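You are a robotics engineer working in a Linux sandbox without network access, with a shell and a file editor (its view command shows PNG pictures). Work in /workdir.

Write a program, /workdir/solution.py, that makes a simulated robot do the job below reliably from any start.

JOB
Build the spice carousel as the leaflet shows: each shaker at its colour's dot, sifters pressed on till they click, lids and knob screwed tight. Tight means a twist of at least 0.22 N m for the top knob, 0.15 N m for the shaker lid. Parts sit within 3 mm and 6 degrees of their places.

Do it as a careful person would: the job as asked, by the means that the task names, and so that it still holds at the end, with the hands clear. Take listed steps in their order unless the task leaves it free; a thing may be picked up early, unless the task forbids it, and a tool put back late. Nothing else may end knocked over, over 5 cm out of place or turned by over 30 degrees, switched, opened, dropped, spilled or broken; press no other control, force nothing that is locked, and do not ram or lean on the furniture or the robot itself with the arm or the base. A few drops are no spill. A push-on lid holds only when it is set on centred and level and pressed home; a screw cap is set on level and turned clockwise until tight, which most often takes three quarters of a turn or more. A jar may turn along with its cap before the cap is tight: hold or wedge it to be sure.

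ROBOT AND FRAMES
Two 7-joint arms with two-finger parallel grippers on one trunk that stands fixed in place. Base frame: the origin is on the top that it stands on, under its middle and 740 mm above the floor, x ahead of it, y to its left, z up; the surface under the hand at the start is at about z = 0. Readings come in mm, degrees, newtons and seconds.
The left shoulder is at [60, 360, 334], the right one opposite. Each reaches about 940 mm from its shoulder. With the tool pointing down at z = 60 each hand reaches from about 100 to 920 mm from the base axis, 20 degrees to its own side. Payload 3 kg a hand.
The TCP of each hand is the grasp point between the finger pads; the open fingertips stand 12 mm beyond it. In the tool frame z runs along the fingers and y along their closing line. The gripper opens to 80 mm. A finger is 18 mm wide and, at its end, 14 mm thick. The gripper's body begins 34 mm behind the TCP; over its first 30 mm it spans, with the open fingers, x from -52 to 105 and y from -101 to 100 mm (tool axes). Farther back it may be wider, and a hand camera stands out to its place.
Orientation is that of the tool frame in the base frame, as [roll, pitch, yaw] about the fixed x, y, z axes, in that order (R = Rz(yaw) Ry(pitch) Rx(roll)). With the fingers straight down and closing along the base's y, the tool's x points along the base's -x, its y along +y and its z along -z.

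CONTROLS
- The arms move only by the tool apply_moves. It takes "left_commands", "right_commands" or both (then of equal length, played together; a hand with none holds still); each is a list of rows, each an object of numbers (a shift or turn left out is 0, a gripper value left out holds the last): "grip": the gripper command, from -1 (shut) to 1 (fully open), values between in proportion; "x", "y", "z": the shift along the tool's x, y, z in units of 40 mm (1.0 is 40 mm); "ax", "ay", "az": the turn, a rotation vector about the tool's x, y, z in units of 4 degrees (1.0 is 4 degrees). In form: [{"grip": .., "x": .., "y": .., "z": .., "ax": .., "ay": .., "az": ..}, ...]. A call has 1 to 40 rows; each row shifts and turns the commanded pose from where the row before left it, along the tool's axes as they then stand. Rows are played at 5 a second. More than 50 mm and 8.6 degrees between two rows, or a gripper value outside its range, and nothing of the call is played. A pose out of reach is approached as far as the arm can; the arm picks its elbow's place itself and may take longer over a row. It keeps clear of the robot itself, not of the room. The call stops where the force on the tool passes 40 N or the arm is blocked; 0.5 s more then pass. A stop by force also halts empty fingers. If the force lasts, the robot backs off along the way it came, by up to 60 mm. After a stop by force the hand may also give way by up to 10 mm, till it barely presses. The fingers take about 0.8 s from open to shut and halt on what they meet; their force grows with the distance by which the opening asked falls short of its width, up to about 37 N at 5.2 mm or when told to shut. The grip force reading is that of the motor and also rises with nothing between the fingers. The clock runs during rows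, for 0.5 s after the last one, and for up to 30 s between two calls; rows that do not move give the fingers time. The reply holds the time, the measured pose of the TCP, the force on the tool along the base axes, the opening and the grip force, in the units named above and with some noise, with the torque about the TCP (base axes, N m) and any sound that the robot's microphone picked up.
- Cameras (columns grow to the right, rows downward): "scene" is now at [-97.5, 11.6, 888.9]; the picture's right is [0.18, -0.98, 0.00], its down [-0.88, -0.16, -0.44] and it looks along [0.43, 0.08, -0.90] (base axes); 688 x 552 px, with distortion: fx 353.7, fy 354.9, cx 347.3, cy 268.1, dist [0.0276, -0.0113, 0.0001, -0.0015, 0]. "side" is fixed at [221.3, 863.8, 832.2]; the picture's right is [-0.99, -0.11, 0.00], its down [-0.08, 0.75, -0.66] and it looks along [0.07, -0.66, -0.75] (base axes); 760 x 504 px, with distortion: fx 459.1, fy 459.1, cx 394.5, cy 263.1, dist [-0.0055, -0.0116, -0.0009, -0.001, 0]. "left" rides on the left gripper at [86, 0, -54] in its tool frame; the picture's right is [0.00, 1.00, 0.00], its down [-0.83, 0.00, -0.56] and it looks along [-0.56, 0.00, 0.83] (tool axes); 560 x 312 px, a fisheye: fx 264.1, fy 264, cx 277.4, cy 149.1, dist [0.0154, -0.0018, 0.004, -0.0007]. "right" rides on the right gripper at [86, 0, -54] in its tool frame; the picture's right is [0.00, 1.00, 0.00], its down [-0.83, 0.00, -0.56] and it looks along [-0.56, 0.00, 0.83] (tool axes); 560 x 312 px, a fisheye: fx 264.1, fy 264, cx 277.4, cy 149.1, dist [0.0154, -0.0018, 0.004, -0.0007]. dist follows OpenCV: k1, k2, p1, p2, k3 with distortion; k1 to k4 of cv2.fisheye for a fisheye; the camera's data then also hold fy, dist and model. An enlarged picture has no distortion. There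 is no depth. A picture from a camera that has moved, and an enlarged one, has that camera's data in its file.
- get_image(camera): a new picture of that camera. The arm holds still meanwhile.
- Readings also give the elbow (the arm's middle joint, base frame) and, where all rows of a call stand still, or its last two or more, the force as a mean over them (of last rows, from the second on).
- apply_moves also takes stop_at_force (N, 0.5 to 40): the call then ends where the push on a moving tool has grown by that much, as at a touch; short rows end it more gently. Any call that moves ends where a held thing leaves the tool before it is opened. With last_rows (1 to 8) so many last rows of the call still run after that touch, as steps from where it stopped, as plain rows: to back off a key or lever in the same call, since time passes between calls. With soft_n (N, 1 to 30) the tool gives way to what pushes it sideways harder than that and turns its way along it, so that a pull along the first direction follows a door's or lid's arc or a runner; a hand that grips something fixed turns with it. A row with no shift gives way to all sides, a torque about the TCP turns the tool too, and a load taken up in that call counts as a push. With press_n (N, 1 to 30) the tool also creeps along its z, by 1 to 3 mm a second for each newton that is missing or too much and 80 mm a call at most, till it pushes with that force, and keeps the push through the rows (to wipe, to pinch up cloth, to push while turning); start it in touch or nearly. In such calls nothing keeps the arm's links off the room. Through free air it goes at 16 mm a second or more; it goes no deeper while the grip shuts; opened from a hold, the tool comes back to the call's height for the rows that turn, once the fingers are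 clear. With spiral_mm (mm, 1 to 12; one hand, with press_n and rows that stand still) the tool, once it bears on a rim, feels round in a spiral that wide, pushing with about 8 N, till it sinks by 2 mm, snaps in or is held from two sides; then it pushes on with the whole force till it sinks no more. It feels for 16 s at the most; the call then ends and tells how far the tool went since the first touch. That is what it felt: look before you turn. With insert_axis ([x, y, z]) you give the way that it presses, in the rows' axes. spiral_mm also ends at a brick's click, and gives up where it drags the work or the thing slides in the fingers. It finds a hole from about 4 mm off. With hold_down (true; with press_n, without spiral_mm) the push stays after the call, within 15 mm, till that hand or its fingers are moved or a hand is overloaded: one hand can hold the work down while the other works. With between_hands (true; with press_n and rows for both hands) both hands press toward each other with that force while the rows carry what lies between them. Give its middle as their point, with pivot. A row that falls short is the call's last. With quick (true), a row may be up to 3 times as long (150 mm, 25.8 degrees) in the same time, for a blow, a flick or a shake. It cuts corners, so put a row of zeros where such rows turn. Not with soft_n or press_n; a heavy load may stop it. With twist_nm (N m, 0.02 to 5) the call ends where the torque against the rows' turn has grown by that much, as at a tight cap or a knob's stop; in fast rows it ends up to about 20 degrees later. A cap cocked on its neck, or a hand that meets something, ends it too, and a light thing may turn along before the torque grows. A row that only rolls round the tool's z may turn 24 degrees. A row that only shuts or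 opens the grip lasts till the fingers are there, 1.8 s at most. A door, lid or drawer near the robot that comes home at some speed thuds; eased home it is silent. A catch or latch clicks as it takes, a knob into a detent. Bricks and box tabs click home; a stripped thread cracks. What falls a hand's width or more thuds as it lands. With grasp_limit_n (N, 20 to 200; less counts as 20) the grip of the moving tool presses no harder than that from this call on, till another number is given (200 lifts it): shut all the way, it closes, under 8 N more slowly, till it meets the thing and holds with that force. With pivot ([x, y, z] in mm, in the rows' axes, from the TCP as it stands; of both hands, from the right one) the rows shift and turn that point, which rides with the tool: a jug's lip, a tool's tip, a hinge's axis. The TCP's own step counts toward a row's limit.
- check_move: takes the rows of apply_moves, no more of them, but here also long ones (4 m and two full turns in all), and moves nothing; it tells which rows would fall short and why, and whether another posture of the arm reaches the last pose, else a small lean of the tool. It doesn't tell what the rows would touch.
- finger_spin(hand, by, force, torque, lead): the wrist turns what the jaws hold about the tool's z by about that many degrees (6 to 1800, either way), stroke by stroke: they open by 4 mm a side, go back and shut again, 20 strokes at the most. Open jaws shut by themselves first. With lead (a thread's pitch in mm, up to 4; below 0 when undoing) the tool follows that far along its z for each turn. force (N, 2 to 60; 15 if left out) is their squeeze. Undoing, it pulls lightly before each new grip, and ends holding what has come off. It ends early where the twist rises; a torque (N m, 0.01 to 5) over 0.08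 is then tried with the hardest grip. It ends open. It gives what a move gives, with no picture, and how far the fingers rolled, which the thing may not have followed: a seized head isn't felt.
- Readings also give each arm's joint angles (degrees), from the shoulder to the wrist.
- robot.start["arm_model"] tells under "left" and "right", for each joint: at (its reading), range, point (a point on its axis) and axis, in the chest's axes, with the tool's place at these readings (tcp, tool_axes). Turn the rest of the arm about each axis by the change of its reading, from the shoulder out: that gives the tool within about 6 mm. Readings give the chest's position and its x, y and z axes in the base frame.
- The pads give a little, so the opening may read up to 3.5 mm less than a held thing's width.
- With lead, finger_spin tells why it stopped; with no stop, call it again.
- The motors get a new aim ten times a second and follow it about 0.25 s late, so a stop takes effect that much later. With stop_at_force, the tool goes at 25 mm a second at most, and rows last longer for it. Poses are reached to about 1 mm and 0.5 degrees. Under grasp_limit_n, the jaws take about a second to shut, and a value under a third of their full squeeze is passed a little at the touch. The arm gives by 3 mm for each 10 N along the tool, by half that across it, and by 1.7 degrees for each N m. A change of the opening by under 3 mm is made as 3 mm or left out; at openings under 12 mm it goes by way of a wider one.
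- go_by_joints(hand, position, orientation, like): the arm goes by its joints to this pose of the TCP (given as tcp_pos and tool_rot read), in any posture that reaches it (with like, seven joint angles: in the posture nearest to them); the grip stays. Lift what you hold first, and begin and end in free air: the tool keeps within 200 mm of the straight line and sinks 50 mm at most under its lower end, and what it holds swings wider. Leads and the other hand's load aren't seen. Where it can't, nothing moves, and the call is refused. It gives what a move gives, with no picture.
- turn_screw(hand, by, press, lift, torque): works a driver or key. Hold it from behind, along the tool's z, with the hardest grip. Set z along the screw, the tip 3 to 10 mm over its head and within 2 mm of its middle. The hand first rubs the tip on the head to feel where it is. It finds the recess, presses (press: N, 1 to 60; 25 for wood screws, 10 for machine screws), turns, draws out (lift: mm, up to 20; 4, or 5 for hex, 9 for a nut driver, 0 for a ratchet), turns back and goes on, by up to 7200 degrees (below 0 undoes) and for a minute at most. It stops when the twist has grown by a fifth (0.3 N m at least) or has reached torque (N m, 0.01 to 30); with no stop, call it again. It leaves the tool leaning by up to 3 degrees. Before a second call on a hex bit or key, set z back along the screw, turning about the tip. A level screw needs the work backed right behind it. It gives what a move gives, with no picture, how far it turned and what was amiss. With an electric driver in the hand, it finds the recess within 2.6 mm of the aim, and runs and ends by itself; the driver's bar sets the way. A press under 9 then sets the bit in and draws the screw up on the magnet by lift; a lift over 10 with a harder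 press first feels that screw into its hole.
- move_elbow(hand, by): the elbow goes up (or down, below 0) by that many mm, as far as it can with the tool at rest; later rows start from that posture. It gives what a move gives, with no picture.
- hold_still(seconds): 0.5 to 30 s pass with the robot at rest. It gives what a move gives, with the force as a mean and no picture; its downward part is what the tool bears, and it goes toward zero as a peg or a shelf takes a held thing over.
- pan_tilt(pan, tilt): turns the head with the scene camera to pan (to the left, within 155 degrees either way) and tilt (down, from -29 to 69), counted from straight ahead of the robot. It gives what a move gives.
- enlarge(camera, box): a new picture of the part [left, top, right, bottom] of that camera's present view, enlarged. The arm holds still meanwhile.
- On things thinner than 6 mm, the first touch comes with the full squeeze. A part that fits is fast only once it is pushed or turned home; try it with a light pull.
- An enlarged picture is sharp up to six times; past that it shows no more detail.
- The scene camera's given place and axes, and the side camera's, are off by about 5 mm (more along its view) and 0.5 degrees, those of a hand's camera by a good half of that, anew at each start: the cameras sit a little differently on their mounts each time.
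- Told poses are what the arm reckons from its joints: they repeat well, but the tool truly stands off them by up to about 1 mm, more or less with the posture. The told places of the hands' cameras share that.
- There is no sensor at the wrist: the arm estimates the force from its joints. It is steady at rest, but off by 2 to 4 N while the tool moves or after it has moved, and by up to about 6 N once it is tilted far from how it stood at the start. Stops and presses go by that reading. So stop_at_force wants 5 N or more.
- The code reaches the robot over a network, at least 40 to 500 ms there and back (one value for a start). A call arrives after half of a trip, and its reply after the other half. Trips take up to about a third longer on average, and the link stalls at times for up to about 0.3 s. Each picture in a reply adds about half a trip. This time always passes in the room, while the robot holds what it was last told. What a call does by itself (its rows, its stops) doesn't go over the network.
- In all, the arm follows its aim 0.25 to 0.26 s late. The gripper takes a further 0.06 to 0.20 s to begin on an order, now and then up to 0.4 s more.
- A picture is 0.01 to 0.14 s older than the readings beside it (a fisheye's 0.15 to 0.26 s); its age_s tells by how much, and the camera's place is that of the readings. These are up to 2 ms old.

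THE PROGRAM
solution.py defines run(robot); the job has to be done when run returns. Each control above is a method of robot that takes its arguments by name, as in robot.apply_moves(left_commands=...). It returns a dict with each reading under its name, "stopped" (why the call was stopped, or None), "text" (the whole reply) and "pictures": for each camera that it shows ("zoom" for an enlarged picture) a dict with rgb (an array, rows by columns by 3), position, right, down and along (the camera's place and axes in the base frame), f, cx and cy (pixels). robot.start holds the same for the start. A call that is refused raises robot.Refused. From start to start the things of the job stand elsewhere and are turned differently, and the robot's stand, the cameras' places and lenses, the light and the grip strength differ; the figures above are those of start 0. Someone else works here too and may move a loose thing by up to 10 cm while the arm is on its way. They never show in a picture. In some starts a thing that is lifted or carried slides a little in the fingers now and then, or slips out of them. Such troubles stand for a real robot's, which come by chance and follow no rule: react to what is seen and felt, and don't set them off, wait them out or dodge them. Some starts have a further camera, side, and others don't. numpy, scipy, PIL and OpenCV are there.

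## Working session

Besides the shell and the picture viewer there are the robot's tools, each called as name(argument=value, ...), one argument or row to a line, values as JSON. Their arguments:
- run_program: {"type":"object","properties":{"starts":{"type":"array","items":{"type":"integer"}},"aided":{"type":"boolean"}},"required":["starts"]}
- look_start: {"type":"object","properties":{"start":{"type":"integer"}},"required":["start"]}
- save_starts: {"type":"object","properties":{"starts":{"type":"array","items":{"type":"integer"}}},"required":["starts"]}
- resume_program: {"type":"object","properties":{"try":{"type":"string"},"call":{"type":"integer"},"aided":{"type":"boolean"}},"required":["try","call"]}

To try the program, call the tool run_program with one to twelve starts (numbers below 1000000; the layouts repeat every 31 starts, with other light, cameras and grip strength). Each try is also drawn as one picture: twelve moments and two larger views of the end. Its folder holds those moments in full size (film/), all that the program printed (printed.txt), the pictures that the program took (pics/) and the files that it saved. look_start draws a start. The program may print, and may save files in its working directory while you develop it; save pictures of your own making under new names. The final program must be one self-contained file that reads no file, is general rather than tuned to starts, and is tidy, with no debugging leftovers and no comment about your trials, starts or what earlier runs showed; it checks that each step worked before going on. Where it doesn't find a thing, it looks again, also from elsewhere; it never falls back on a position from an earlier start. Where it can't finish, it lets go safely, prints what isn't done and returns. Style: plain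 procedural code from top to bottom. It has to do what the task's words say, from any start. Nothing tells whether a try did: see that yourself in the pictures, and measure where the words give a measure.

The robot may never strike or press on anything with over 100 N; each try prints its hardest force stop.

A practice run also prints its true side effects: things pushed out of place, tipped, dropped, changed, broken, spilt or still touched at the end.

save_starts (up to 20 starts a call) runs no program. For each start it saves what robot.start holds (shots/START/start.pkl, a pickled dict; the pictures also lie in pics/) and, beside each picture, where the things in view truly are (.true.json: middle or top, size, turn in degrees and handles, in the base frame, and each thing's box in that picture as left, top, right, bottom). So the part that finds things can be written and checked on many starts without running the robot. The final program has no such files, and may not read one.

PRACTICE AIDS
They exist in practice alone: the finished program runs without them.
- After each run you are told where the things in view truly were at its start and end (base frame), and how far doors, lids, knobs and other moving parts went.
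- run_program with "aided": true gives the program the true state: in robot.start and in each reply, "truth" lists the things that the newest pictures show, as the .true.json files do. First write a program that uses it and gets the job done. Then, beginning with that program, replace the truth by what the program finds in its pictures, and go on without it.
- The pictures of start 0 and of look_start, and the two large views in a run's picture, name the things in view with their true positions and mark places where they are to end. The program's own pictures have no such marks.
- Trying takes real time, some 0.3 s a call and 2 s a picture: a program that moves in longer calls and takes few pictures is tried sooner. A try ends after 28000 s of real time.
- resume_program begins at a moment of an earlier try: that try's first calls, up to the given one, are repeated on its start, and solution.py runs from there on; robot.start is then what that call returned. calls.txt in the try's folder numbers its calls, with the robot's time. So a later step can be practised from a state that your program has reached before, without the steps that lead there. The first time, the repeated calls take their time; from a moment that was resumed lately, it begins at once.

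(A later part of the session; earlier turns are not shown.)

```bash
cd /workdir && cat src/p4_find.py src/p5_plan.py
```

```text
# ---------------------------------------------------------------- finding things

def plan_view(picture, height, step=1.0):
    """The picture redrawn on a level plane: colours, what is in view, and each cell's place."""
    x, y = np.meshgrid(np.arange(*TABLE_X, 20.0), np.arange(*TABLE_Y, 20.0), indexing='ij')
    shown = inside(picture, project(picture, np.dstack([x, y, 0 * x + height])))
    if not shown.any():
        shown[0, 0] = True
    x, y = np.meshgrid(np.arange(x[shown].min() - 20, x[shown].max() + 20, step),
                       np.arange(y[shown].min() - 20, y[shown].max() + 20, step), indexing='ij')
    places = np.dstack([x, y, 0 * x + height])
    pixels = project(picture, places).astype(np.float32)
    scale = picture['f'] / max(picture['camera'][2, 3] - height, 50)
    smooth = cv2.GaussianBlur(picture['rgb'], (0, 0), max(0.3, 0.35 * scale * step))
    colours = cv2.remap(smooth, pixels, None, cv2.INTER_LINEAR, borderMode=cv2.BORDER_REPLICATE)
    return colours, inside(picture, pixels), places


def round_edges(view, radius):
    """Places in a plan view round which an edge runs at this radius."""
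    field, shown, places = view
    span = np.arange(-int(radius + 4), int(radius + 4) + 1)
    offsets = np.dstack(np.meshgrid(span, span)).astype(np.float32)
    band = np.exp(-((length(offsets) - radius) / (1 + radius / 70)) ** 2 / 2)
    kernel = doubled(unit(offsets)) * (band / band.sum())[..., None]
    worth = sum(cv2.filter2D(field[..., part] * shown, -1, kernel[..., part], borderType=cv2.BORDER_CONSTANT)
                for part in (0, 1))
    peaks = (worth == cv2.dilate(worth, np.ones((15, 15)))) & (worth > 0.27)
    return places[peaks][np.argsort(-worth[peaks])[:12]]


def colours_at(picture, points):
    pixels = project(picture, points)
    return sample(picture['rgb'], pixels)[inside(picture, pixels)].astype(float) + 2


def colour_round(picture, pose, radius, height):
    """The median colour on a circle round a part's axis."""
    colours = colours_at(picture, carry(pose, outline(0, radius, 36)[0] + [0, 0, height]))
    return np.median(colours, 0) if len(colours) else np.ones(3)


def tint(colours):
    """Red against green and green against blue, as logarithms."""
    return -np.diff(np.log(colours), axis=-1)


def table_colour(picture):
    """The commonest colour on the bluish side of what lies where the table is."""
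    colours, shown, _ = plan_view(picture, 0, 6.0)
    colours = colours[shown].astype(float) + 2
    colours = colours[colours.max(1) > 35]
    if len(colours) < 20:
        return np.full(3, 128.0)
    warmth = tint(colours).sum(1)
    return np.median(colours[warmth <= np.percentile(warmth, 25)], 0)


def like_table(colours, table):
    brightness = np.log(colours.mean(-1) / table.mean())
    return (length(tint(colours) - tint(table)) < 0.1) & (brightness > -1.0) & (brightness < 0.45)


def bare_share(picture, pose, radius, table):
    """The share of a circle on the table that shows the table's colour."""
    colours = colours_at(picture, carry(pose, outline(0, radius, 36)[0]))
    return like_table(colours, table).mean() if len(colours) else 0.0


def looks_like(picture, kind, pose, table):
    for radius, height, brightness, warmth in LOOKS[kind]:
        colour = colour_round(picture, pose, radius, height)
        if not (brightness[0] < colour.mean() / table.mean() < brightness[1]
                and warmth[0] < np.sum(tint(colour) - tint(table)) < warmth[1]):
            return False
    return True


def shade(colour, table):
    """A colour as its tint and brightness against the table's."""
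    return np.r_[tint(colour) - tint(table), 0.5 * np.log(colour.mean() / table.mean())]


def spice_shade(picture, pose, table):
    points = np.vstack([outline(15.5, 6.5, 8)[0] + [0, 0, height] for height in (15, 25, 32, 54, 58)])
    points = carry(pose, points)
    colours = colours_at(picture, points[visible(picture, points, part_solids('shaker', pose) + picture['hand'])])
    return shade(np.median(colours, 0), table) if len(colours) else np.zeros(3)


def nearest_spices(shades, known, names):
    """Shares the names out among the shades."""
    cost = [[length(seen - known[name]) for name in names] for seen in shades]
    return {int(row): names[column] for row, column in zip(*linear_sum_assignment(cost))}


def covered(picture, solids, margin=0.0):
    """A mask of the pixels in which the solids show."""
    mask = np.zeros(picture['rgb'].shape[:2], np.uint8)
    round_about = outline(0, 1, 12)[0]
    for into, half, radius in solids:
        rim = (radius + margin) * round_about + np.sign(round_about) * half
        corners = carry(inverse(into), np.vstack([rim + [0, 0, half[2]], rim - [0, 0, half[2]]]))
        corners = corners[carry(inverse(picture['camera']), corners)[:, 2] > 5]
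        if len(corners):
            cv2.fillConvexPoly(mask, cv2.convexHull(project(picture, corners).astype(np.int32)), 1)
    return mask


def in_plain_view(picture, points, solids):
    pixels = project(picture, points)
    return inside(picture, pixels, 8) & (sample(covered(picture, solids), pixels) == 0)


def solids_of(some):
    return [piece for thing in some for piece in part_solids(thing['kind'], thing['pose'])]


def top_of(kind, pose):
    return carry(pose, [0, 0, RIMS[kind][0][1]])


def scan(picture, screens):
    """The parts that stand on the table in a picture, where no screen hides it."""
    table, hidden, found, views = table_colour(picture), covered(picture, screens), [], {}
    for kind in LOOKS:
        radius, height = RIMS[kind][0]
        if height not in views:
            colours, shown, places = plan_view(picture, height)
            views[height] = levelled(edge_field(colours)), shown, places
        for place in round_edges(views[height], radius):
            guess, others = shift(*place[:2]), solids_of(found)
            if (sample(hidden, project(picture, guess[:3, 3])) or not looks_like(picture, kind, guess, table)
                    or bare_share(picture, guess, 1.15 * RADIUS[kind] + 10, table) < 0.25
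                    or distance(guess[:3, 3] + [0, 0, 5], others) < RADIUS[kind] - 6
                    or not visible(picture, place[None], others)[0]):
                continue
            pose, worth = match_standing(picture, kind, guess, 4, SYMMETRY[kind] / 2, others)
            if worth > 0.5:
                found.append(dict(kind=kind, pose=pose, fitted=False, shade=spice_shade(picture, pose, table),
                                  blur=length(place - picture['camera'][:3, 3]) / worth))
    return found


def loose(kind=None):
    return [thing for thing in things if not thing['fitted'] and kind in (None, thing['kind'])]


def fitted(kind=None):
    return [thing for thing in things if thing['fitted'] and kind in (None, thing['kind'])]


def forget(thing):
    things[:] = [other for other in things if other is not thing]


def place_of(thing):
    return thing['pose'][:3, 3]


def apart(point, other):
    """The level distance between points."""
    return length((np.asarray(point) - other)[..., :2])


def take_in(picture):
    """Brings the list of loose things up to date with a picture."""
    table, limits = table_colour(picture), bot['table']
    for old in loose():
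        radius, height = RIMS[old['kind']][0]
        if (inside(picture, project(picture, top_of(old['kind'], old['pose'])), 12)
                and bare_share(picture, old['pose'] @ shift(z=height), 0.6 * radius, table) > 0.75):
            forget(old)
    for new in scan(picture, room + picture['hand'] + solids_of(fitted())):
        x, y, _ = place_of(new)
        rivals = [old for old in loose()
                  if apart(place_of(old), place_of(new)) < 0.75 * (RADIUS[old['kind']] + RADIUS[new['kind']])]
        if (x < limits['back'] and limits['right'] < y < limits['left']
                and all(new['blur'] < 1.5 * old['blur'] for old in rivals)):
            for old in rivals:
                forget(old)
            things.append(dict(new, seen=bot['time_s']))


def find_leaflet(picture):
    """The pose of the bright sheet that leans at the back of the table."""
    def border(inset):
        up, across = np.linspace(10, 250, 16), np.linspace(inset - 210, 210 - inset, 24)
        return np.vstack([np.c_[0 * across + inset, across], np.c_[up, 0 * up + across[0]],
                          np.c_[up, 0 * up + across[-1]]]) @ np.eye(3)[:2]

    light = np.log(cv2.GaussianBlur(picture['rgb'].min(2).astype(np.float32), (0, 0), 1) + 20)
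    slides = np.array(list(itertools.product(range(400, 700, 6), range(-300, 600, 6), [10])), float)
    best = (-9, None)
    for yaw in range(-12, 13, 2):
        pose = turn(z=yaw) @ turn(y=-LEAFLET_SLOPE)
        inner, outer = (sample(light, project(picture, carry(pose, border(inset)) + slides[:, None]))
                        for inset in (6, -6))
        worth = np.clip(inner - outer, -0.4, 0.4).mean(1)
        if worth.max() > best[0]:
            best = (worth.max(), shift(*slides[worth.argmax()]) @ pose)
    return best[1]


def map_room(picture):
    """Notes the bare table, and the walls, leaflet, mast and arm bases as obstacles."""
    colours, shown, places = plan_view(picture, 0, 5.0)
    bare = ndimage.binary_opening(like_table(colours + 2.0, table_colour(picture)) & shown, iterations=3)
    back = places[bare.sum(1) > 30, 0, 0].max()
    right, left = places[0, bare.sum(0) > 30, 1][[0, -1]]
    bot['table'] = dict(back=back, right=right, left=left, places=places[::4, ::4].reshape(-1, 3),
                        bare=5 * ndimage.distance_transform_edt(bare)[::4, ::4].ravel())
    base = np.eye(4)
    room[:] = [solid(base, (back, -1500, 0), (back + 100, 1500, 1200)),
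               solid(base, (-500, right - 140, 0), (1000, right - 40, 1200)),
               solid(find_leaflet(picture), (-4, -214, -40), (300, 214, 3)),
               solid(base, (0, 0, 0), (0, 0, 48), 49), solid(base, (-45, -26, 48), (45, 26, 88)),
               solid(base, (-110, -26, 88), (82, 26, 110)),
               solid(shift(8, 0, 110) @ turn(y=-9), (0, 0, 0), (0, 0, 760), 18)]
    for hand in HANDS:
        foot = shift(*hands[hand]['shoulder'][:2]) @ shift(-5)
        room.extend([solid(foot, (0, 0, 0), (0, 0, 140), 100), solid(foot, (0, 0, 140), (0, 0, 400), 85)])


# ---------------------------------------------------------------- planning

@functools.cache
def hand_points(gap):
    """Points all over the hand, in the tool frame."""
    pieces = []
    for low, high in hand_boxes(gap):
        steps = [np.linspace(start, end, int(abs(end - start) / 13) + 2) for start, end in zip(low, high)]
        grid = np.stack(np.meshgrid(*steps), -1).reshape(-1, 3)
        pieces.append(grid[np.any(np.isclose(grid, low) | np.isclose(grid, high), 1)])
    return np.vstack(pieces)


@functools.cache
def part_points(kind):
    """Points on a part's sides and underside, in its own frame."""
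    pieces = []
    for half, radius, bottom, top in BODY[kind]:
        rim = outline(half, radius, int(radius / 2) + 6)[0]
        pieces += [rim + [0, 0, height] for height in np.linspace(bottom, top, int((top - bottom) / 15) + 2)]
        pieces += [rim * share + [0, 0, bottom] for share in np.arange(0, 1, 14 / (half + radius))]
    return np.vstack(pieces)


def other_hand(hand):
    return HANDS[hand == 'left']


def obstacles(hand, near, *ignored):
    """The room, the other arm and the things round a point, or all things if that is None."""
    around = [thing for thing in things if not any(thing is other for other in ignored)
              and (near is None or apart(place_of(thing), near) < 230 + RADIUS[thing['kind']])]
    return solids_of(around) + room + hands[other_hand(hand)]['parked']


def ease(hand, poses, points, solids, floor=0.0):
    """The least room that the arm and these points of the tool have in the poses.

    A joint near its limit counts as little room. The search ends once it is under the floor.
    """
    joints, least = None, 40.0
    for pose in poses:
        joints, spare = posture(hand, pose, joints)
        least = min(least, 2.5 * (spare - 2))
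        if least > floor:
            bones = forward(hand, joints)[1]
            arm = np.vstack([np.linspace(bones[3], bones[4], 6), carry(pose, [0, 0, -215])])
            away = distance(np.vstack([arm, carry(pose, points)]), solids)
            least = min(least, away[:7].min() - 62, away[7:].min())
        if least <= floor:
            break
    return least


def hands_for(point):
    """The hands that may reach a point, the better placed one first."""
    def awkwardness(hand):
        return abs(apart(point, hands[hand]['shoulder']) - 540) - 110 * (bot.get('working') == hand)

    return sorted((hand for hand in HANDS if apart(point, hands[hand]['shoulder']) < 940), key=awkwardness)


def opening(kind):
    return GRIP[kind][1] + 13


def grasps(hand, thing, lean):
    """(ease, tool pose) for taking a thing with this lean, the best first."""
    kind, slant = thing['kind'], np.radians(lean)
    height = max(GRIP[kind][0], 12 * np.cos(slant) + 9.5 * abs(np.sin(slant)) + 1.3)
    solids, points, ways = obstacles(hand, place_of(thing), thing), hand_points(opening(kind)), []
    swing = bearing(place_of(thing) - hands[hand]['shoulder'])
    for heading in bearing(thing['pose'][:3, 0]) + np.arange(0, 360, 10):
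        pose = hand_pose([*place_of(thing)[:2], height], heading, lean)
        worth = ease(hand, [pose], points, solids)
        if worth > 0:
            loaded = np.vstack([points, carry(inverse(pose) @ thing['pose'], part_points(kind))])
            out = pose @ shift(z=-70)
            worth = min(worth, ease(hand, [pose @ shift(z=-30), out, shift(z=50) @ out], loaded, solids))
        if worth > 0:
            ways.append((min(worth, 14) - abs(wrap(heading - swing - 180)) / 300, pose))
    return sorted(ways, key=lambda way: -way[0])


def seat_on(mate, kind, pocket=None):
    """The place of a part of this kind on the fitted part that bears it."""
    offset = shift(z=FIT[kind]['seat'])
    if pocket is not None:
        offset = turn(z=72 * pocket) @ shift(POCKET_RADIUS) @ offset
    return dict(FIT[kind], mate=mate, offset=offset)


def spot_at(point):
    """A place on the table, in the form of a seat."""
    return dict(mate=None, offset=shift(*point[:2]), meets=0, rests=0, leans=ANY_LEAN)


def seat_pose(seat):
    return seat['mate']['pose'] @ seat['offset'] if seat['mate'] else seat['offset']


def lowest_pose(kind, grip, seat, angle):
    """The tool's pose with the part on the seat, turned by the angle, or as near as the rod allows."""
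    pose = seat_pose(seat) @ turn(z=angle) @ inverse(grip)
    if seat['mate'] and kind in ('ring', 'rack'):
        pose[2, 3] = LOWEST_OVER_ROD
    return pose


def hover_height(seat):
    """How far above its seat a part is held for the last look."""
    return max(seat['meets'] + 40, 128 - seat_pose(seat)[2, 3])


def blind_heading(hand, point):
    """The heading over a point that lies beyond both ends of the wrist's roll."""
    arm = hands[hand]
    return bearing(point - arm['shoulder']) + np.sign(arm['axes'][6, 2]) * arm['limits'][6].mean()


def best_placing(hand, thing, grip, seat):
    """(ease, angle, free turn from there) of the best way to set a held part on a seat."""
    kind, goal = thing['kind'], seat_pose(seat)
    beneath = [part for part in fitted() if seat['mate'] and apart(place_of(part), goal[:3, 3]) < 10]
    solids, points = obstacles(hand, goal[:3, 3], thing, *beneath), hand_points(opening(kind))
    if not seat['mate']:
        points = np.vstack([points, carry(grip, part_points(kind))])
    angles, eases = np.arange(0, -360, -90 if seat['mate'] and kind == 'shaker' else -10), []
    for angle in angles:
        pose = lowest_pose(kind, grip, seat, angle)
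        hover = shift(z=hover_height(seat)) @ goal @ turn(z=angle) @ inverse(grip)
        eases.append(min(ease(hand, [pose, shift(z=30) @ pose, hover], points, solids), 14))
    ways = []
    for index, angle in enumerate(angles):
        worth, stroke = eases[index], 0
        if 'pitch' in seat:
            while stroke < seat['stroke'] and eases[(index + stroke // 10 + 1) % 36] > 3:
                stroke += 10
            worth = (min(worth, 3) + 7 * stroke / seat['stroke']) * (stroke >= 30 and worth > 3)
        if kind == 'rack' and worth > 8:
            worth += abs(wrap(bearing(goal[:3, 0]) + angle - blind_heading('right', goal[:3, 3]), 72)) / 2
        ways.append((worth, angle, stroke))
    return max(ways)


def plan_carry(thing, seats):
    """(hand, grasp, seat) by which a thing best gets to one of the seats, or None."""
    best = (1.5, None)
    for lean in seats[0]['leans']:
        for hand in hands_for(place_of(thing)):
            ways = grasps(hand, thing, lean)[:12 if thing['kind'] == 'shaker' else 1]
            for seat, (worth, grasp) in itertools.product(seats, ways):
                if worth > best[0]:
                    worth = min(worth, best_placing(hand, thing, inverse(grasp) @ thing['pose'], seat)[0])
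                if worth > best[0]:
                    best = (worth, (hand, grasp, seat))
                if best[0] > 7.5:
                    return best[1]
    return best[1]


def berth(kind):
    """How far from the carousel's axis a loose part has to stand."""
    return RADIUS[kind] + (RADIUS['foot'] + 20 if kind in ('ring', 'rack') else RADIUS['rack'] + 32)


def free_spots(thing):
    """Places where a thing can be put down out of the way and taken up again with ease."""
    kind, places = thing['kind'], bot['table']['places']
    others = solids_of(other for other in things if other is not thing)
    space = distance(places + [0, 0, 5], others + room) - RADIUS[kind]
    reach = apart(places, hands['right' if COUNT[kind] > 1 else 'left']['shoulder'])
    cost = apart(places, place_of(thing)) + 4 * np.maximum(abs(reach - 540) - 110, 0) + 4 * np.maximum(70 - space, 0)
    fit = (bot['table']['bare'] > RADIUS[kind]) & (space > 25) & (apart(places, place_of(thing)) > 50)
    if kind != 'foot':
        fit &= apart(places, bot['site']) > berth(kind) + 15
    spots = []
    while fit.any() and len(spots) < 10:
        spot = places[np.where(fit, cost, np.inf).argmin()]
        fit &= apart(places, spot) > 70
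        spots.append(spot_at(spot))
    return spots


def choose_site(foot):
    """Where to build: in reach of both hands, clear of the room, with the fewest things to move."""
    places = np.vstack([place_of(foot), bot['table']['places']])
    left, right = (apart(places, hands[hand]['shoulder']) for hand in HANDS)
    lack = np.max([325 - left, left - 620, 460 - right, right - 650, 195 - distance(places + [0, 0, 130], room),
                   0 * left], 0)
    cost = lack / 5 + (apart(places, place_of(foot)) > 0) + abs(right - 560) / 300
    for thing in loose():
        if thing is not foot:
            cost += apart(places, place_of(thing)) < berth(thing['kind'])
    return places[cost.argmin()] * [1, 1, 0]


def polar(hand, pose):
    """A tool pose as reach and swing from the shoulder, height, roll and lean."""
    way = pose[:3, 3] - hands[hand]['shoulder']
    roll = wrap(heading_of(pose) - bearing(way) - 180)
    joint = np.sign(hands[hand]['axes'][6, 2]) * posture(hand, pose)[0][6]
    return np.array([length(way[:2]), bearing(way), pose[2, 3], joint + wrap(roll - joint), lean_of(pose)])


def route(hand, goal, gap):
    """Poses that lead up, across and down to the goal, clear of all that is known."""
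    start, load = hands[hand]['aim'], hands[hand]['load']
    points = hand_points(round(gap))
    if load:
        points = np.vstack([points, carry(load['grip'], part_points(load['thing']['kind']))])
    solids = obstacles(hand, None, load and load['thing'])
    ends = np.array([polar(hand, start), polar(hand, goal)])
    change = np.abs(ends[1] - ends[0])
    count = int(max(change[0] / 45, change[1] * ends[:, 0].max() / 2600, change[3] / 10, change[4] / 8)) + 1
    safe = HEIGHT['shaker'] + 17 + max(pose[2, 3] - carry(pose, points)[:, 2].min() for pose in (start, goal))
    enough = min(16, *(ease(hand, [pose], points, solids, -50) - 1.5 for pose in (start, goal)))
    best = (min(enough, 1), None)
    for rise, bulge in itertools.product((0, 40, 80, 130, 200), (0, -60, 60, -130, 130)):
        high = ends.copy()
        high[:, 2] = np.maximum(ends[:, 2], safe + rise)
        poses = [shift(z=up) @ start for up in np.arange(35, high[0, 2] - ends[0, 2], 35)]
        for share in np.linspace(0, 1, count + 1 + abs(bulge) // 20):
            reach, swing, height, roll, lean = high[0] + share * (high[1] - high[0])
            spot = hands[hand]['shoulder'] + (reach + bulge * np.sin(np.pi * share)) * towards(swing)
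            poses.append(hand_pose([*spot[:2], height], swing + 180 + roll, lean))
        poses += [shift(z=up) @ goal for up in np.arange(35, high[1, 2] - ends[1, 2], 35)[::-1]]
        worth = ease(hand, poses, points, solids, best[0])
        if worth > best[0]:
            best = (worth, poses + [goal])
        if worth >= enough:
            break
    if best[1] is None:
        raise Setback('no clear way for the %s hand' % hand)
    return best[1]


def view_pose(point, aside=0, only=None):
    """A hand and a pose of it from which its camera looks down on a point of the table."""
    point = np.array([*point[:2], 25.0])
    for lean, hand in itertools.product((-25, -8, -42, 10), only or hands_for(point)):
        solids = obstacles(hand, None)
        for extra in (0, 30, -30, 60, -60, 90, -90, 135, -135, 180):
            heading = bearing(point - hands[hand]['shoulder']) + 180 + aside + extra
            eye = point + 330 * unit(towards(heading) * np.tan(np.radians(lean + 28)) + [0, 0, 1])
            pose = hand_pose(eye - carry(hand_pose((0, 0, 0), heading, lean), CAMERA_PLACE), heading, lean)
            sight = distance(np.linspace(point, eye, 24), room + hands[other_hand(hand)]['parked'])
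            if sight.min() > min(sight[0], 25) / 3 and ease(hand, [pose], hand_points(60), solids, 25) > 25:
                return hand, pose
    return None, None
```

```bash
cd /workdir && cat src/p6_look.py
```

```text
# ---------------------------------------------------------------- going about and looking

def check_load(hand):
    load = hands[hand]['load']
    if load and gap_of(hand) < GRIP[load['thing']['kind']][1] - 5:
        raise Setback('the %s has slipped out of the fingers' % load['thing']['kind'])


def go(hand, poses, gap=None, **options):
    """A move through free air."""
    stopped = move(hand, poses, gap, **options)
    check_load(hand)
    if stopped:
        raise Setback('the %s hand was stopped: %s' % (hand, stopped))


def park(hand):
    goal = hand_pose(*PARK[hand])
    if length(tool(hand)[:3, 3] - goal[:3, 3]) > 15:
        if not room:
            go(hand, [shift(z=goal[2, 3] - tool(hand)[2, 3]) @ tool(hand)])
        go(hand, route(hand, goal, 80), 80, rest=1)


def travel(hand, goal, gap=None):
    """Takes a hand to a pose in free air, with the other one out of the way."""
    park(other_hand(hand))
    bot['working'] = hand
    step = inverse(hands[hand]['aim']) @ goal
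    near = length(step[:2, 3]) < 20 and length(rotation_vector(step)) < 8
    poses = [goal] if near else route(hand, goal, max(gap or 0, gap_of(hand)))
    go(hand, poses, gap, stride=36 if hands[hand]['load'] else 48, rest=2)
    if length(tool(hand)[:3, 3] - goal[:3, 3]) > 2:
        go(hand, [goal], rest=2)
    if length(tool(hand)[:3, 3] - goal[:3, 3]) > 6:
        raise Setback('the %s hand has not got where it should' % hand)


def raise_elbow(hand):
    """Brings the arm back to the posture that plans reckon with."""
    if abs(joints_of(hand)[2]) > 15:
        call('go_by_joints', hand=hand, position=bot[hand + '_tcp_pos'], orientation=bot[hand + '_tool_rot'],
             like=posture(hand, tool(hand))[0].tolist())
        hands[hand]['aim'] = tool(hand)
        move(hand, [], rest=2)


def look_round(point, aside=0, only=None):
    """Looks at the table round a point with a hand's camera."""
    hand, pose = view_pose(point, aside, only)
    if hand:
        travel(hand, pose, 80)
        raise_elbow(hand)
        take_in(snap(hand, [*point[:2], 25], 175))


def look_from_head():
    for hand in HANDS:
        park(hand)
    for x, y in itertools.product((190, 520), (-380, -50, 280, 610)):
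        take_in(scene_snap((x, y, 0), 230))


def search(found, hints):
    """Looks at the hinted places and then all over the table, from two sides, till found() holds."""
    table = bot['table']
    grid = [np.array([x, y, 0]) for x in np.linspace(130, table['back'] - 140, 3)
            for y in np.linspace(table['right'] + 110, table['left'] - 130, 6)]
    grid.sort(key=lambda place: apart(hints, place).min())
    for aside in (0, 100):
        for index, place in enumerate(list(hints) + grid):
            if found():
                return
            if index == len(hints) + 2:
                look_from_head()
            if not found():
                look_round(place, aside)
    if not found():
        raise Setback('a part is nowhere to be seen')


def confirm(thing, only=None):
    """Looks at a loose thing from near by. Gives it as it now stands, or None if it is not there."""
    for aside in (0, 100):
        began = bot['time_s']
        look_round(place_of(thing), aside, only)
        same = [other for other in loose(thing['kind'])
                if other['seen'] > began and apart(place_of(other), place_of(thing)) < 30]
        if same:
            return min(same, key=lambda other: apart(place_of(other), place_of(thing)))
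        if not any(other is thing for other in things):
            return None
    forget(thing)
    return None


def locate(hand, thing, reach, swing=0):
    """A close look at an upright thing near its known pose: its pose and how well that agrees."""
    kind, load = thing['kind'], hands[hand]['load']
    picture = snap(hand, carry(thing['pose'], [0, 0, 0.7 * RIMS[kind][0][1]]),
                   1.15 * max(RADIUS[kind], 0.55 * RIMS[kind][0][1]) + reach)
    screens = solids_of(other for other in things if other is not thing and other is not (load and load['thing'])
                        and apart(place_of(other), place_of(thing)) < 200)
    if load:
        screens += part_solids(load['thing']['kind'], tool(hand) @ load['grip'])
    bot['picture'] = picture
    return match_standing(picture, kind, thing['pose'], reach, swing, screens + room[2:])


def calibrate(hand):
    """Finds how the hand's camera sits on its mount, from several views of one part."""
    marks = [thing for thing in loose() if thing['kind'] in ('ring', 'sifter', 'lid', 'knob')]
    mark = marks and confirm(min(marks, key=lambda thing: abs(apart(place_of(thing), hands[hand]['shoulder']) - 500)
                                 + 60 * (thing['kind'] in ('lid', 'knob'))
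                                 + 2 * max(170 - distance(place_of(thing), room), 0)), [hand])
    if not mark:
        raise Setback('no part to check the camera on')
    top, views = top_of(mark['kind'], mark['pose']) * [0, 0, 1], []
    swing, solids = bearing(place_of(mark) - hands[hand]['shoulder']), obstacles(hand, None)
    for roll, lean, height, aside in ((60, 0, 150, 20), (60, -15, 70, -20), (10, -15, 150, 0), (0, 0, 70, 20),
                                      (-50, -15, 100, -20), (-100, 0, 70, 0), (-100, -15, 150, -30)):
        heading = swing + 180 + roll + np.sign(hands[hand]['axes'][6, 2]) * hands[hand]['limits'][6].mean() / 2
        for extra in (0, 40, 80):
            pose = hand_pose(place_of(mark) + top + [0, 0, height + extra] + aside * towards(heading + 90),
                             heading, lean)
            if ease(hand, [pose], hand_points(80), solids, 15) > 15:
                travel(hand, pose)
                seen, worth = locate(hand, mark, 8)
                if worth > 0.55:
                    views.append((bot['picture'], carry(inverse(bot['picture']['camera']), seen[:3, 3] + top)))
                break

    def misfit(values):
        errors = [values[:3] / 3, values[3:6] / 0.5, values[8:] / 1.0]
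        for picture, seen in views:
            error = carry(inverse(mounted_camera(picture['tool'], picture['told'], values[:6])), values[6:] + top) - seen
            depth = error @ unit(seen)
            errors += [(error - depth * unit(seen)) / 0.12, [depth]]
        return np.concatenate(errors)

    fit = least_squares(misfit, np.r_[np.zeros(6), place_of(mark)])
    if len(views) < 5 or np.abs(fit.fun).max() > 6:
        raise Setback('the views of the %s do not agree' % mark['kind'])
    hands[hand]['mount'] = fit.x[:6]
    look_round(place_of(mark), 0, [hand])


def correct_head(overview, from_head):
    """Finds the head camera's error from parts that the hands have seen too, and takes it out."""
    eye = overview['camera'][:3, 3]
    pairs = [(top_of(old['kind'], old['pose']), top_of(new['kind'], new['pose']))
             for old in from_head for new in loose(old['kind'])
             if new['seen'] > old['seen'] and apart(place_of(old), place_of(new)) < 28]

    def error_of(values):
        return shift(*(eye + values[:3])) @ turn(*values[3:]) @ shift(*-eye)

    def corrected(point, error):
        origin, end = carry(error, eye), carry(error, point)
        return origin + (end - origin) * (point[2] - origin[2]) / (end[2] - origin[2])

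    def misfit(values):
        errors = [(corrected(old, error_of(values)) - new)[:2] / 1.5 for old, new in pairs]
        return np.concatenate([values[:3] / 6, values[3:] / 0.5] + errors)

    bot['head_error'] = error_of(least_squares(misfit, np.zeros(6), loss='soft_l1').x)
    for old in from_head:
        top = top_of(old['kind'], old['pose'])
        old['pose'] = shift(*(corrected(top, bot['head_error']) - top)) @ old['pose']
    map_room(dict(overview, camera=bot['head_error'] @ overview['camera']))


def find_all():
    """Looks for the parts that the robot itself hides from its head."""
    eye = np.array(bot['robot'].start['pictures']['scene']['position'])
    hints = [np.array([110.0, 0, 0])]
    for hand in HANDS:
        shoulder = hands[hand]['shoulder']
        hints.append(shoulder * [1, 1, 0] + 230 * towards(bearing(shoulder - eye) / 2))
    search(lambda: all(len(loose(kind)) >= count for kind, count in COUNT.items()), hints)


def survey():
    for hand in HANDS:
        park(hand)
    overview = scene_snap((450, 130, 0), 640)
    map_room(overview)
    look_from_head()
    from_head = list(things)
    for hand in HANDS:
        persist(calibrate, hand)
    correct_head(overview, from_head)
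    persist(find_all)
```

```bash
cd /workdir && cat src/p7_work.py src/p8_job.py
```

```text
# ---------------------------------------------------------------- handling parts

def fit_in_hand(picture, kind, pose, reach):
    """A held part's pose in a picture, free to have slid and swung between the fingers."""
    axes, middle = picture['tool'][:3, :3].T, picture['tool'][:3, 3]
    for swings in (np.arange(-28, 29, 4), np.arange(-3, 4, 1.5))[reach < 5:]:
        edges = edges_in_view(picture, kind, pose)
        poses = [nudged(pose, middle, np.r_[0, 0, 0, swing * axes[1]]) for swing in sorted(swings, key=abs)]
        pose, step = coarse_match(picture, edges, poses, axes[[0, 2]], reach)
        reach = 2 * step
    freedom = [np.r_[3 * axes[0], 0, 0, 0], np.r_[0.3 * axes[1], 0, 0, 0], np.r_[2 * axes[2], 0, 0, 0],
               np.r_[0, 0, 0, 3 * axes[1]]]
    if SYMMETRY[kind]:
        freedom += [np.r_[0, 0, 0, 3 * pose[:3, 2]], np.r_[0, 0, 0, 0.5 * axes[0]]]
    edges = edges_in_view(picture, kind, pose)
    pose = refine([(picture, edges)], pose, freedom, 0.5)
    return pose, agreement(picture, pose, edges)


def snap_load(hand, kind, pose):
    height = RIMS[kind][0][1]
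    return snap(hand, carry(pose, [0, 0, height / 2]), 1.15 * max(RADIUS[kind], height / 2) + 8)


def look_in_hand(hand):
    """Measures anew how the part sits in the fingers, against the look that it had when taken."""
    load = hands[hand]['load']
    kind, pose = load['thing']['kind'], tool(hand) @ load['grip'] @ inverse(load['bias'])
    picture = snap_load(hand, kind, pose)
    seen, worth = fit_in_hand(picture, kind, pose, 2)
    if worth < 0.88 * load['worth']:
        seen, worth = max((seen, worth), fit_in_hand(picture, kind, pose, 12), key=lambda fit: fit[1])
    if worth < 0.6 * load['worth']:
        raise Setback('the %s does not sit in the fingers as it should' % kind)
    load['grip'] = inverse(tool(hand)) @ seen @ load['bias']


def take(hand, thing, grasp):
    kind, (_, width) = thing['kind'], GRIP[thing['kind']]
    travel(hand, grasp @ shift(z=-70), opening(kind))
    pose, worth = locate(hand, thing, 8, SYMMETRY[kind] / 8)
    if worth < 0.5 or apart(pose[:3, 3], place_of(thing)) > 7:
        raise Setback('the %s is no longer where it was' % kind)
    grasp = shift(*(pose[:2, 3] - place_of(thing)[:2])) @ grasp
    thing['pose'] = pose = shift(z=-pose[2, 3]) @ pose
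    go(hand, [grasp @ shift(z=-HEIGHT[kind] + grasp[2, 3] - 22)])
    go(hand, [grasp], stop_at_force=10, rest=1)
    go(hand, [], 0)
    if abs(gap_of(hand) - width) > 3.5:
        raise Setback('the fingers have missed the %s' % kind)
    across = unit(tool(hand)[:3, 1] * [1, 1, 0])
    pose = shift(*across * (across @ (tool(hand)[:3, 3] - pose[:3, 3]))) @ pose
    picture = snap_load(hand, kind, pose)
    seen, worth = fit_in_hand(picture, kind, pose, 2)
    if SYMMETRY[kind]:
        pose = pose @ turn(z=bearing((inverse(pose) @ seen)[:3, 0]))
    hands[hand]['load'] = dict(thing=thing, grip=inverse(tool(hand)) @ pose, bias=inverse(seen) @ pose, worth=worth)
    go(hand, [shift(z=6) @ tool(hand), shift(z=6) @ tool(hand) @ shift(z=-64)], stride=20)


def let_go(hand, rise=65):
    """Opens the fingers where they stand and draws the hand up."""
    load, hands[hand]['load'] = hands[hand]['load'], None
    move(hand, [], min(gap_of(hand) + 13, 80) if load is None else opening(load['thing']['kind']))
    go(hand, [shift(z=rise) @ tool(hand)], stride=24, rest=2)


def read_dots(picture, rack):
    """For each spice, the number of the pocket with its dot; None if a dot is hidden."""
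    dots = [rack['pose'] @ turn(z=72 * pocket) @ shift(DOT_RADIUS, 0, 30) for pocket in range(5)]
    screens = picture['hand'] + solids_of(thing for thing in things if thing is not rack)
    if not visible(picture, np.array([dot[:3, 3] for dot in dots]), screens + part_solids('rack', rack['pose'])).all():
        return None
    table = table_colour(picture)
    shades = [shade(colour_round(picture, dot, 3, 0), table) for dot in dots]
    return {name: pocket for pocket, name in nearest_spices(shades, DOTS, list(DOTS)).items()}


def follow_carousel(hand, reach=8):
    """Looks where the carousel stands now and moves what is known of its parts along."""
    base = (fitted('rack') or fitted('foot'))[0]
    pose, worth = locate(hand, base, reach, min(reach, SYMMETRY[base['kind']] / 2))
    if worth < 0.42:
        raise Setback('the carousel is not where it was')
    pose[2, 3] = base['pose'][2, 3]
    change = pose @ inverse(base['pose'])
    for part in fitted():
        part['pose'] = change @ part['pose']


def height_over(hand, seat):
    """How far the held part is above its seat."""
    return (tool(hand) @ hands[hand]['load']['grip'])[2, 3] - seat_pose(seat)[2, 3]


def downwards(hand):
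    return (-tool(hand)[2, :3]).tolist()


def bring(hand, seat):
    """Sets the held part on its seat, or over the rod. Tells how far the hand can turn it there."""
    load = hands[hand]['load']
    kind, mate = load['thing']['kind'], seat['mate']
    worth, angle, stroke = best_placing(hand, load['thing'], load['grip'], seat)
    if worth <= 0:
        raise Setback('no room to set the %s down' % kind)

    def above(height):
        return shift(z=height) @ seat_pose(seat) @ turn(z=angle) @ inverse(load['grip'])

    for attempt in range(3):
        travel(hand, above(hover_height(seat)))
        look_in_hand(hand)
        if mate and kind != 'rack':
            follow_carousel(hand)
        if mate and mate['kind'] not in ('foot', 'rack'):
            pose, worth = locate(hand, mate, 4, SYMMETRY[mate['kind']] / 15)
            if worth < 0.42:
                raise Setback('the %s is not where it was' % mate['kind'])
            mate['pose'] = pose
        go(hand, [above(seat['meets'] + 12)], stride=24, rest=2)
        look_in_hand(hand)
        lowest = lowest_pose(kind, load['grip'], seat, angle)
        if ease(hand, [lowest], hand_points(opening(kind)), obstacles(hand, lowest[:3, 3], load['thing'], *[
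                part for part in fitted() if mate and apart(place_of(part), lowest[:3, 3]) < 20])) <= 0:
            raise Setback('the %s has slid too far in the fingers' % kind)
        go(hand, [above(seat['meets'] + 4)], rest=2)
        least = lowest[2, 3] - above(0)[2, 3]
        goal = least or seat['rests'] - 2
        move(hand, [above(goal)], stride=3, stop_at_force=7)
        check_load(hand)
        if mate and height_over(hand, seat) > least + seat['rests'] + 2 and (attempt or kind != 'shaker'):
            move(hand, [], rest=5, press_n=8, spiral_mm=3, insert_axis=downwards(hand))
            check_load(hand)
            if height_over(hand, seat) < seat['meets'] - 2:
                move(hand, [shift(z=goal - height_over(hand, seat)) @ tool(hand)], stop_at_force=8)
        if height_over(hand, seat) < least + seat['rests'] + 2:
            return stroke
        go(hand, [shift(z=25) @ tool(hand)], stride=15)
    raise Setback('the %s will not go onto its place' % kind)


def put_down(hand, spot):
    thing = hands[hand]['load']['thing']
    bring(hand, spot)
    thing['pose'] = upright(tool(hand) @ hands[hand]['load']['grip'])
    thing['pose'][2, 3] = 0
    let_go(hand)


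def press_home(hand, limit):
    """Pushes straight down in small steps till a click is heard or the force reaches the limit."""
    bot['heard'], step, steps = '', shift(*1.4 * np.array(downwards(hand))), 0
    while steps < 18 and bot[hand + '_wrist_force'][2] < limit and not clicked():
        steps += 1
        if call('apply_moves', **{hand + '_commands': rows_through(np.eye(4), [step], 40)})['stopped']:
            break
    hands[hand]['aim'] = tool(hand)
    if not bot['stopped']:
        move(hand, [shift(z=max(bot[hand + '_wrist_force'][2], 0) / 3.3) @ tool(hand)])
    return clicked()


def clicked():
    return 'snap' in bot['heard'] or 'click' in bot['heard']


def press_sifter(hand, seat):
    """Presses the sifter on, first in the grip and then, if need be, with the shut fingertips."""
    home = press_home(hand, 22)
    let_go(hand, 65 if home else 28)
    if not home:
        slant = lean_of(tool(hand))
        touch = hand_pose(seat_pose(seat)[:3, 3] + [0, 0, HEIGHT['sifter'] + 1.5], heading_of(tool(hand)), slant)
        touch = touch @ shift(-9 * np.sign(slant), 0, -12)
        go(hand, [shift(z=8) @ touch], 0, rest=4)
        go(hand, [touch], rest=1, stride=4)
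        home = press_home(hand, 33)
        go(hand, [shift(z=50) @ tool(hand)], opening('sifter'), rest=2)
    return home


def swing_round(hand, centre, angle, sink=0.0, **options):
    """Turns the tool about the vertical through a point, anticlockwise, sinking as it goes."""
    start, count = hands[hand]['aim'], int(abs(angle) / 8.2) + 1
    return move(hand, [shift(z=-sink * share) @ spun(start, centre, angle * share)
                       for share in np.linspace(0, 1, count + 1)[1:]], **options)


def twist(hand):
    """The torque against a clockwise turn, as a mean of two readings."""
    first = bot[hand + '_moment'][2]
    return (first + call('hold_still', seconds=0.5)[hand + '_moment'][2]) / 2


def turn_stroke(hand, centre, seat, stroke):
    """One clockwise stroke with a light push. Tells whether the thread has become tight."""
    heading, left = heading_of(tool(hand)), stroke
    go(hand, [shift(z=-1.5) @ hands[hand]['aim']])
    while left > 3:
        stopped = swing_round(hand, centre, -left, seat['pitch'] * left / 360, twist_nm=0.75 * seat['torque'])
        check_load(hand)
        if not stopped:
            break
        left = stroke + 20 - (heading - heading_of(tool(hand)) + 20) % 360
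        for _ in range(int(min(left + 6, 16) / 2)):
            if twist(hand) > seat['torque']:
                return True
            swing_round(hand, centre, -2)
            left -= 2
    return False


def screw_down(hand, seat, stroke):
    """Turns the held knob or lid clockwise, stroke by stroke, till it is tight."""
    load, start = hands[hand]['load'], tool(hand)
    kind, centre = load['thing']['kind'], (start @ load['grip'])[:3, 3]
    for _ in range(int(360 * ((seat['rests'] + 2) / seat['pitch'] + 1) / stroke) + 1):
        if turn_stroke(hand, centre, seat, stroke):
            return
        start = shift(z=tool(hand)[2, 3] - start[2, 3]) @ start
        move(hand, [], opening(kind))
        swing_round(hand, centre, (heading_of(start) - heading_of(tool(hand))) % 360)
        move(hand, [start], rest=1)
        go(hand, [], 0)
    raise Setback('the %s turns without getting tight' % kind)


# ---------------------------------------------------------------- the job

def recover():
    """Frees the hands after a setback: what is still held is put down, and they rise."""
    for hand in HANDS:
        load = hands[hand]['load']
        hands[hand]['aim'] = tool(hand)
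        if load and gap_of(hand) < GRIP[load['thing']['kind']][1] - 5:
            forget(load['thing'])
            bot['last seen'] = tool(hand)[:3, 3] * [1, 1, 0]
            hands[hand]['load'] = load = None
        if load:
            go(hand, [shift(z=30) @ tool(hand)], stride=15)
            spots = [spot for spot in free_spots(load['thing'])
                     if best_placing(hand, load['thing'], load['grip'], spot)[0] > 4]
            if not spots:
                raise Setback('no free spot for the %s' % load['thing']['kind'])
            put_down(hand, spots[0])
        elif tool(hand)[2, 3] < 200:
            move(hand, [], min(max(gap_of(hand) + 13, 40), 80))
            move(hand, [tool(hand) @ shift(z=-50)], stride=20)


def persist(step, *arguments):
    """Carries out a step, and after a setback frees the hands and tries again."""
    for attempt in range(7):
        try:
            if attempt:
                recover()
            return step(*arguments)
        except (Setback, bot['robot'].Refused) as setback:
            print('%.0f s: %s' % (bot['time_s'], setback))
    raise RuntimeError('no further way to try')


def fresh(kind, key):
    """The loose part of this kind that the key ranks first, just seen from near by."""
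    for _ in range(4):
        search(lambda: loose(kind), [bot.get('last seen', place_of(things[0]))])
        thing = min(loose(kind), key=key)
        bot['last seen'] = place_of(thing)
        thing = confirm(thing)
        if thing:
            return thing
    raise Setback('the %s cannot be made out' % kind)


def carry_to(thing, spots):
    plan = spots and plan_carry(thing, spots)
    if not plan:
        raise Setback('no way to take the %s' % thing['kind'])
    hand, grasp, spot = plan
    take(hand, thing, grasp)
    put_down(hand, spot)


def stand_foot():
    """Step 1: the foot stands where both hands can work on it, with nothing in the way."""
    if bot['site'] is None:
        bot['site'] = choose_site(fresh('foot', lambda thing: thing['blur']))
    for _ in range(14):
        look_round(bot['site'])
        crowd = [thing for thing in loose() if thing['kind'] != 'foot'
                 and apart(place_of(thing), bot['site']) < berth(thing['kind']) - 4]
        for thing in sorted(crowd, key=lambda thing: -HEIGHT[thing['kind']])[:1]:
            thing = confirm(thing)
            if thing:
                carry_to(thing, free_spots(thing))
        if not crowd:
            foot = fresh('foot', lambda thing: thing['blur'])
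            if apart(place_of(foot), bot['site']) < 8:
                foot.update(fitted=True, pose=shift(*place_of(foot)[:2]))
                return
            carry_to(foot, [spot_at(bot['site'])])
    raise Setback('the place for the carousel is not clear yet')


def check_seated(hand, thing, seat):
    """Looks whether a part sits on its seat, and notes it as fitted."""
    kind, goal = thing['kind'], seat_pose(seat)
    thing['pose'] = goal
    pose, worth = locate(hand, thing, 4, {'rack': 36, 'shaker': 6}.get(kind, 0))
    if worth < 0.42 or apart(pose[:3, 3], goal[:3, 3]) > 3.5 or abs(pose[2, 3] - goal[2, 3]) > 2.5:
        forget(thing)
        bot['last seen'] = goal[:3, 3] * [1, 1, 0]
        raise Setback('the %s does not sit on its place' % kind)
    pose[2, 3] = goal[2, 3]
    thing.update(pose=pose, fitted=True, mate=seat['mate'])


def open_seats(thing):
    kind = thing['kind']
    if kind == 'shaker':
        rack, shakers = fitted('rack')[0], loose('shaker')
        names = [name for name in SPICES if name not in [shaker['spice'] for shaker in fitted('shaker')]]
        spices = nearest_spices([shaker['shade'] for shaker in shakers], SPICES, names)
        thing['spice'] = spices.get([shaker is thing for shaker in shakers].index(True))
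        return [seat_on(rack, kind, rack['pockets'][thing['spice']])] if thing['spice'] else []
    bearer = {'ring': 'foot', 'rack': 'foot', 'sleeve': 'rack', 'knob': 'sleeve', 'sifter': 'shaker', 'lid': 'sifter'}
    return [seat_on(mate, kind) for mate in fitted(bearer[kind])
            if not any(part['mate'] is mate for part in fitted(kind))]


def fit_next(kind):
    """Takes a loose part of this kind to its seat and fixes it there."""
    for _ in range(3):
        thing = fresh(kind, lambda thing: apart(place_of(thing), bot['site']))
        seats = open_seats(thing)
        plan = seats and plan_carry(thing, seats)
        if plan:
            break
        carry_to(thing, free_spots(thing))
    else:
        raise Setback('no way to bring the %s to its place' % kind)
    hand, grasp, seat = plan
    if kind == 'rack':
        grip = inverse(grasp) @ thing['pose']
        travel(hand, shift(z=100) @ lowest_pose(kind, grip, seat, best_placing(hand, thing, grip, seat)[1]))
        follow_carousel(hand)
    take(hand, thing, grasp)
    stroke = bring(hand, seat)
    if kind == 'sifter':
        if not press_sifter(hand, seat):
            print('the sifter has not clicked')
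    else:
        if stroke:
            screw_down(hand, seat, stroke)
        if kind == 'lid':
            swing_round(hand, seat_pose(seat)[:3, 3], 5.5)
        let_go(hand)
    check_seated(hand, thing, seat)


def find_dots():
    rack = fitted('rack')[0]
    for aside in (0, 60, -60, 120):
        hand, pose = view_pose(place_of(rack), aside)
        travel(hand, pose, 80)
        follow_carousel(hand, 36)
        rack['pockets'] = read_dots(bot['picture'], rack)
        if rack['pockets']:
            return
    raise Setback('the dots cannot all be seen')


def build():
    if not fitted():
        persist(stand_foot)
    for kind in FIT:
        if kind == 'shaker' and not fitted(kind):
            persist(find_dots)
        while len(fitted(kind)) < COUNT[kind]:
            persist(fit_next, kind)


def run(robot):
    set_up(robot)
    try:
        survey()
        build()
    except RuntimeError:
        pass
    for hand in HANDS:
        park(hand)
    for kind, count in COUNT.items():
        if len(fitted(kind)) < count:
            print('not done: %d x %s' % (count - len(fitted(kind)), kind))
```

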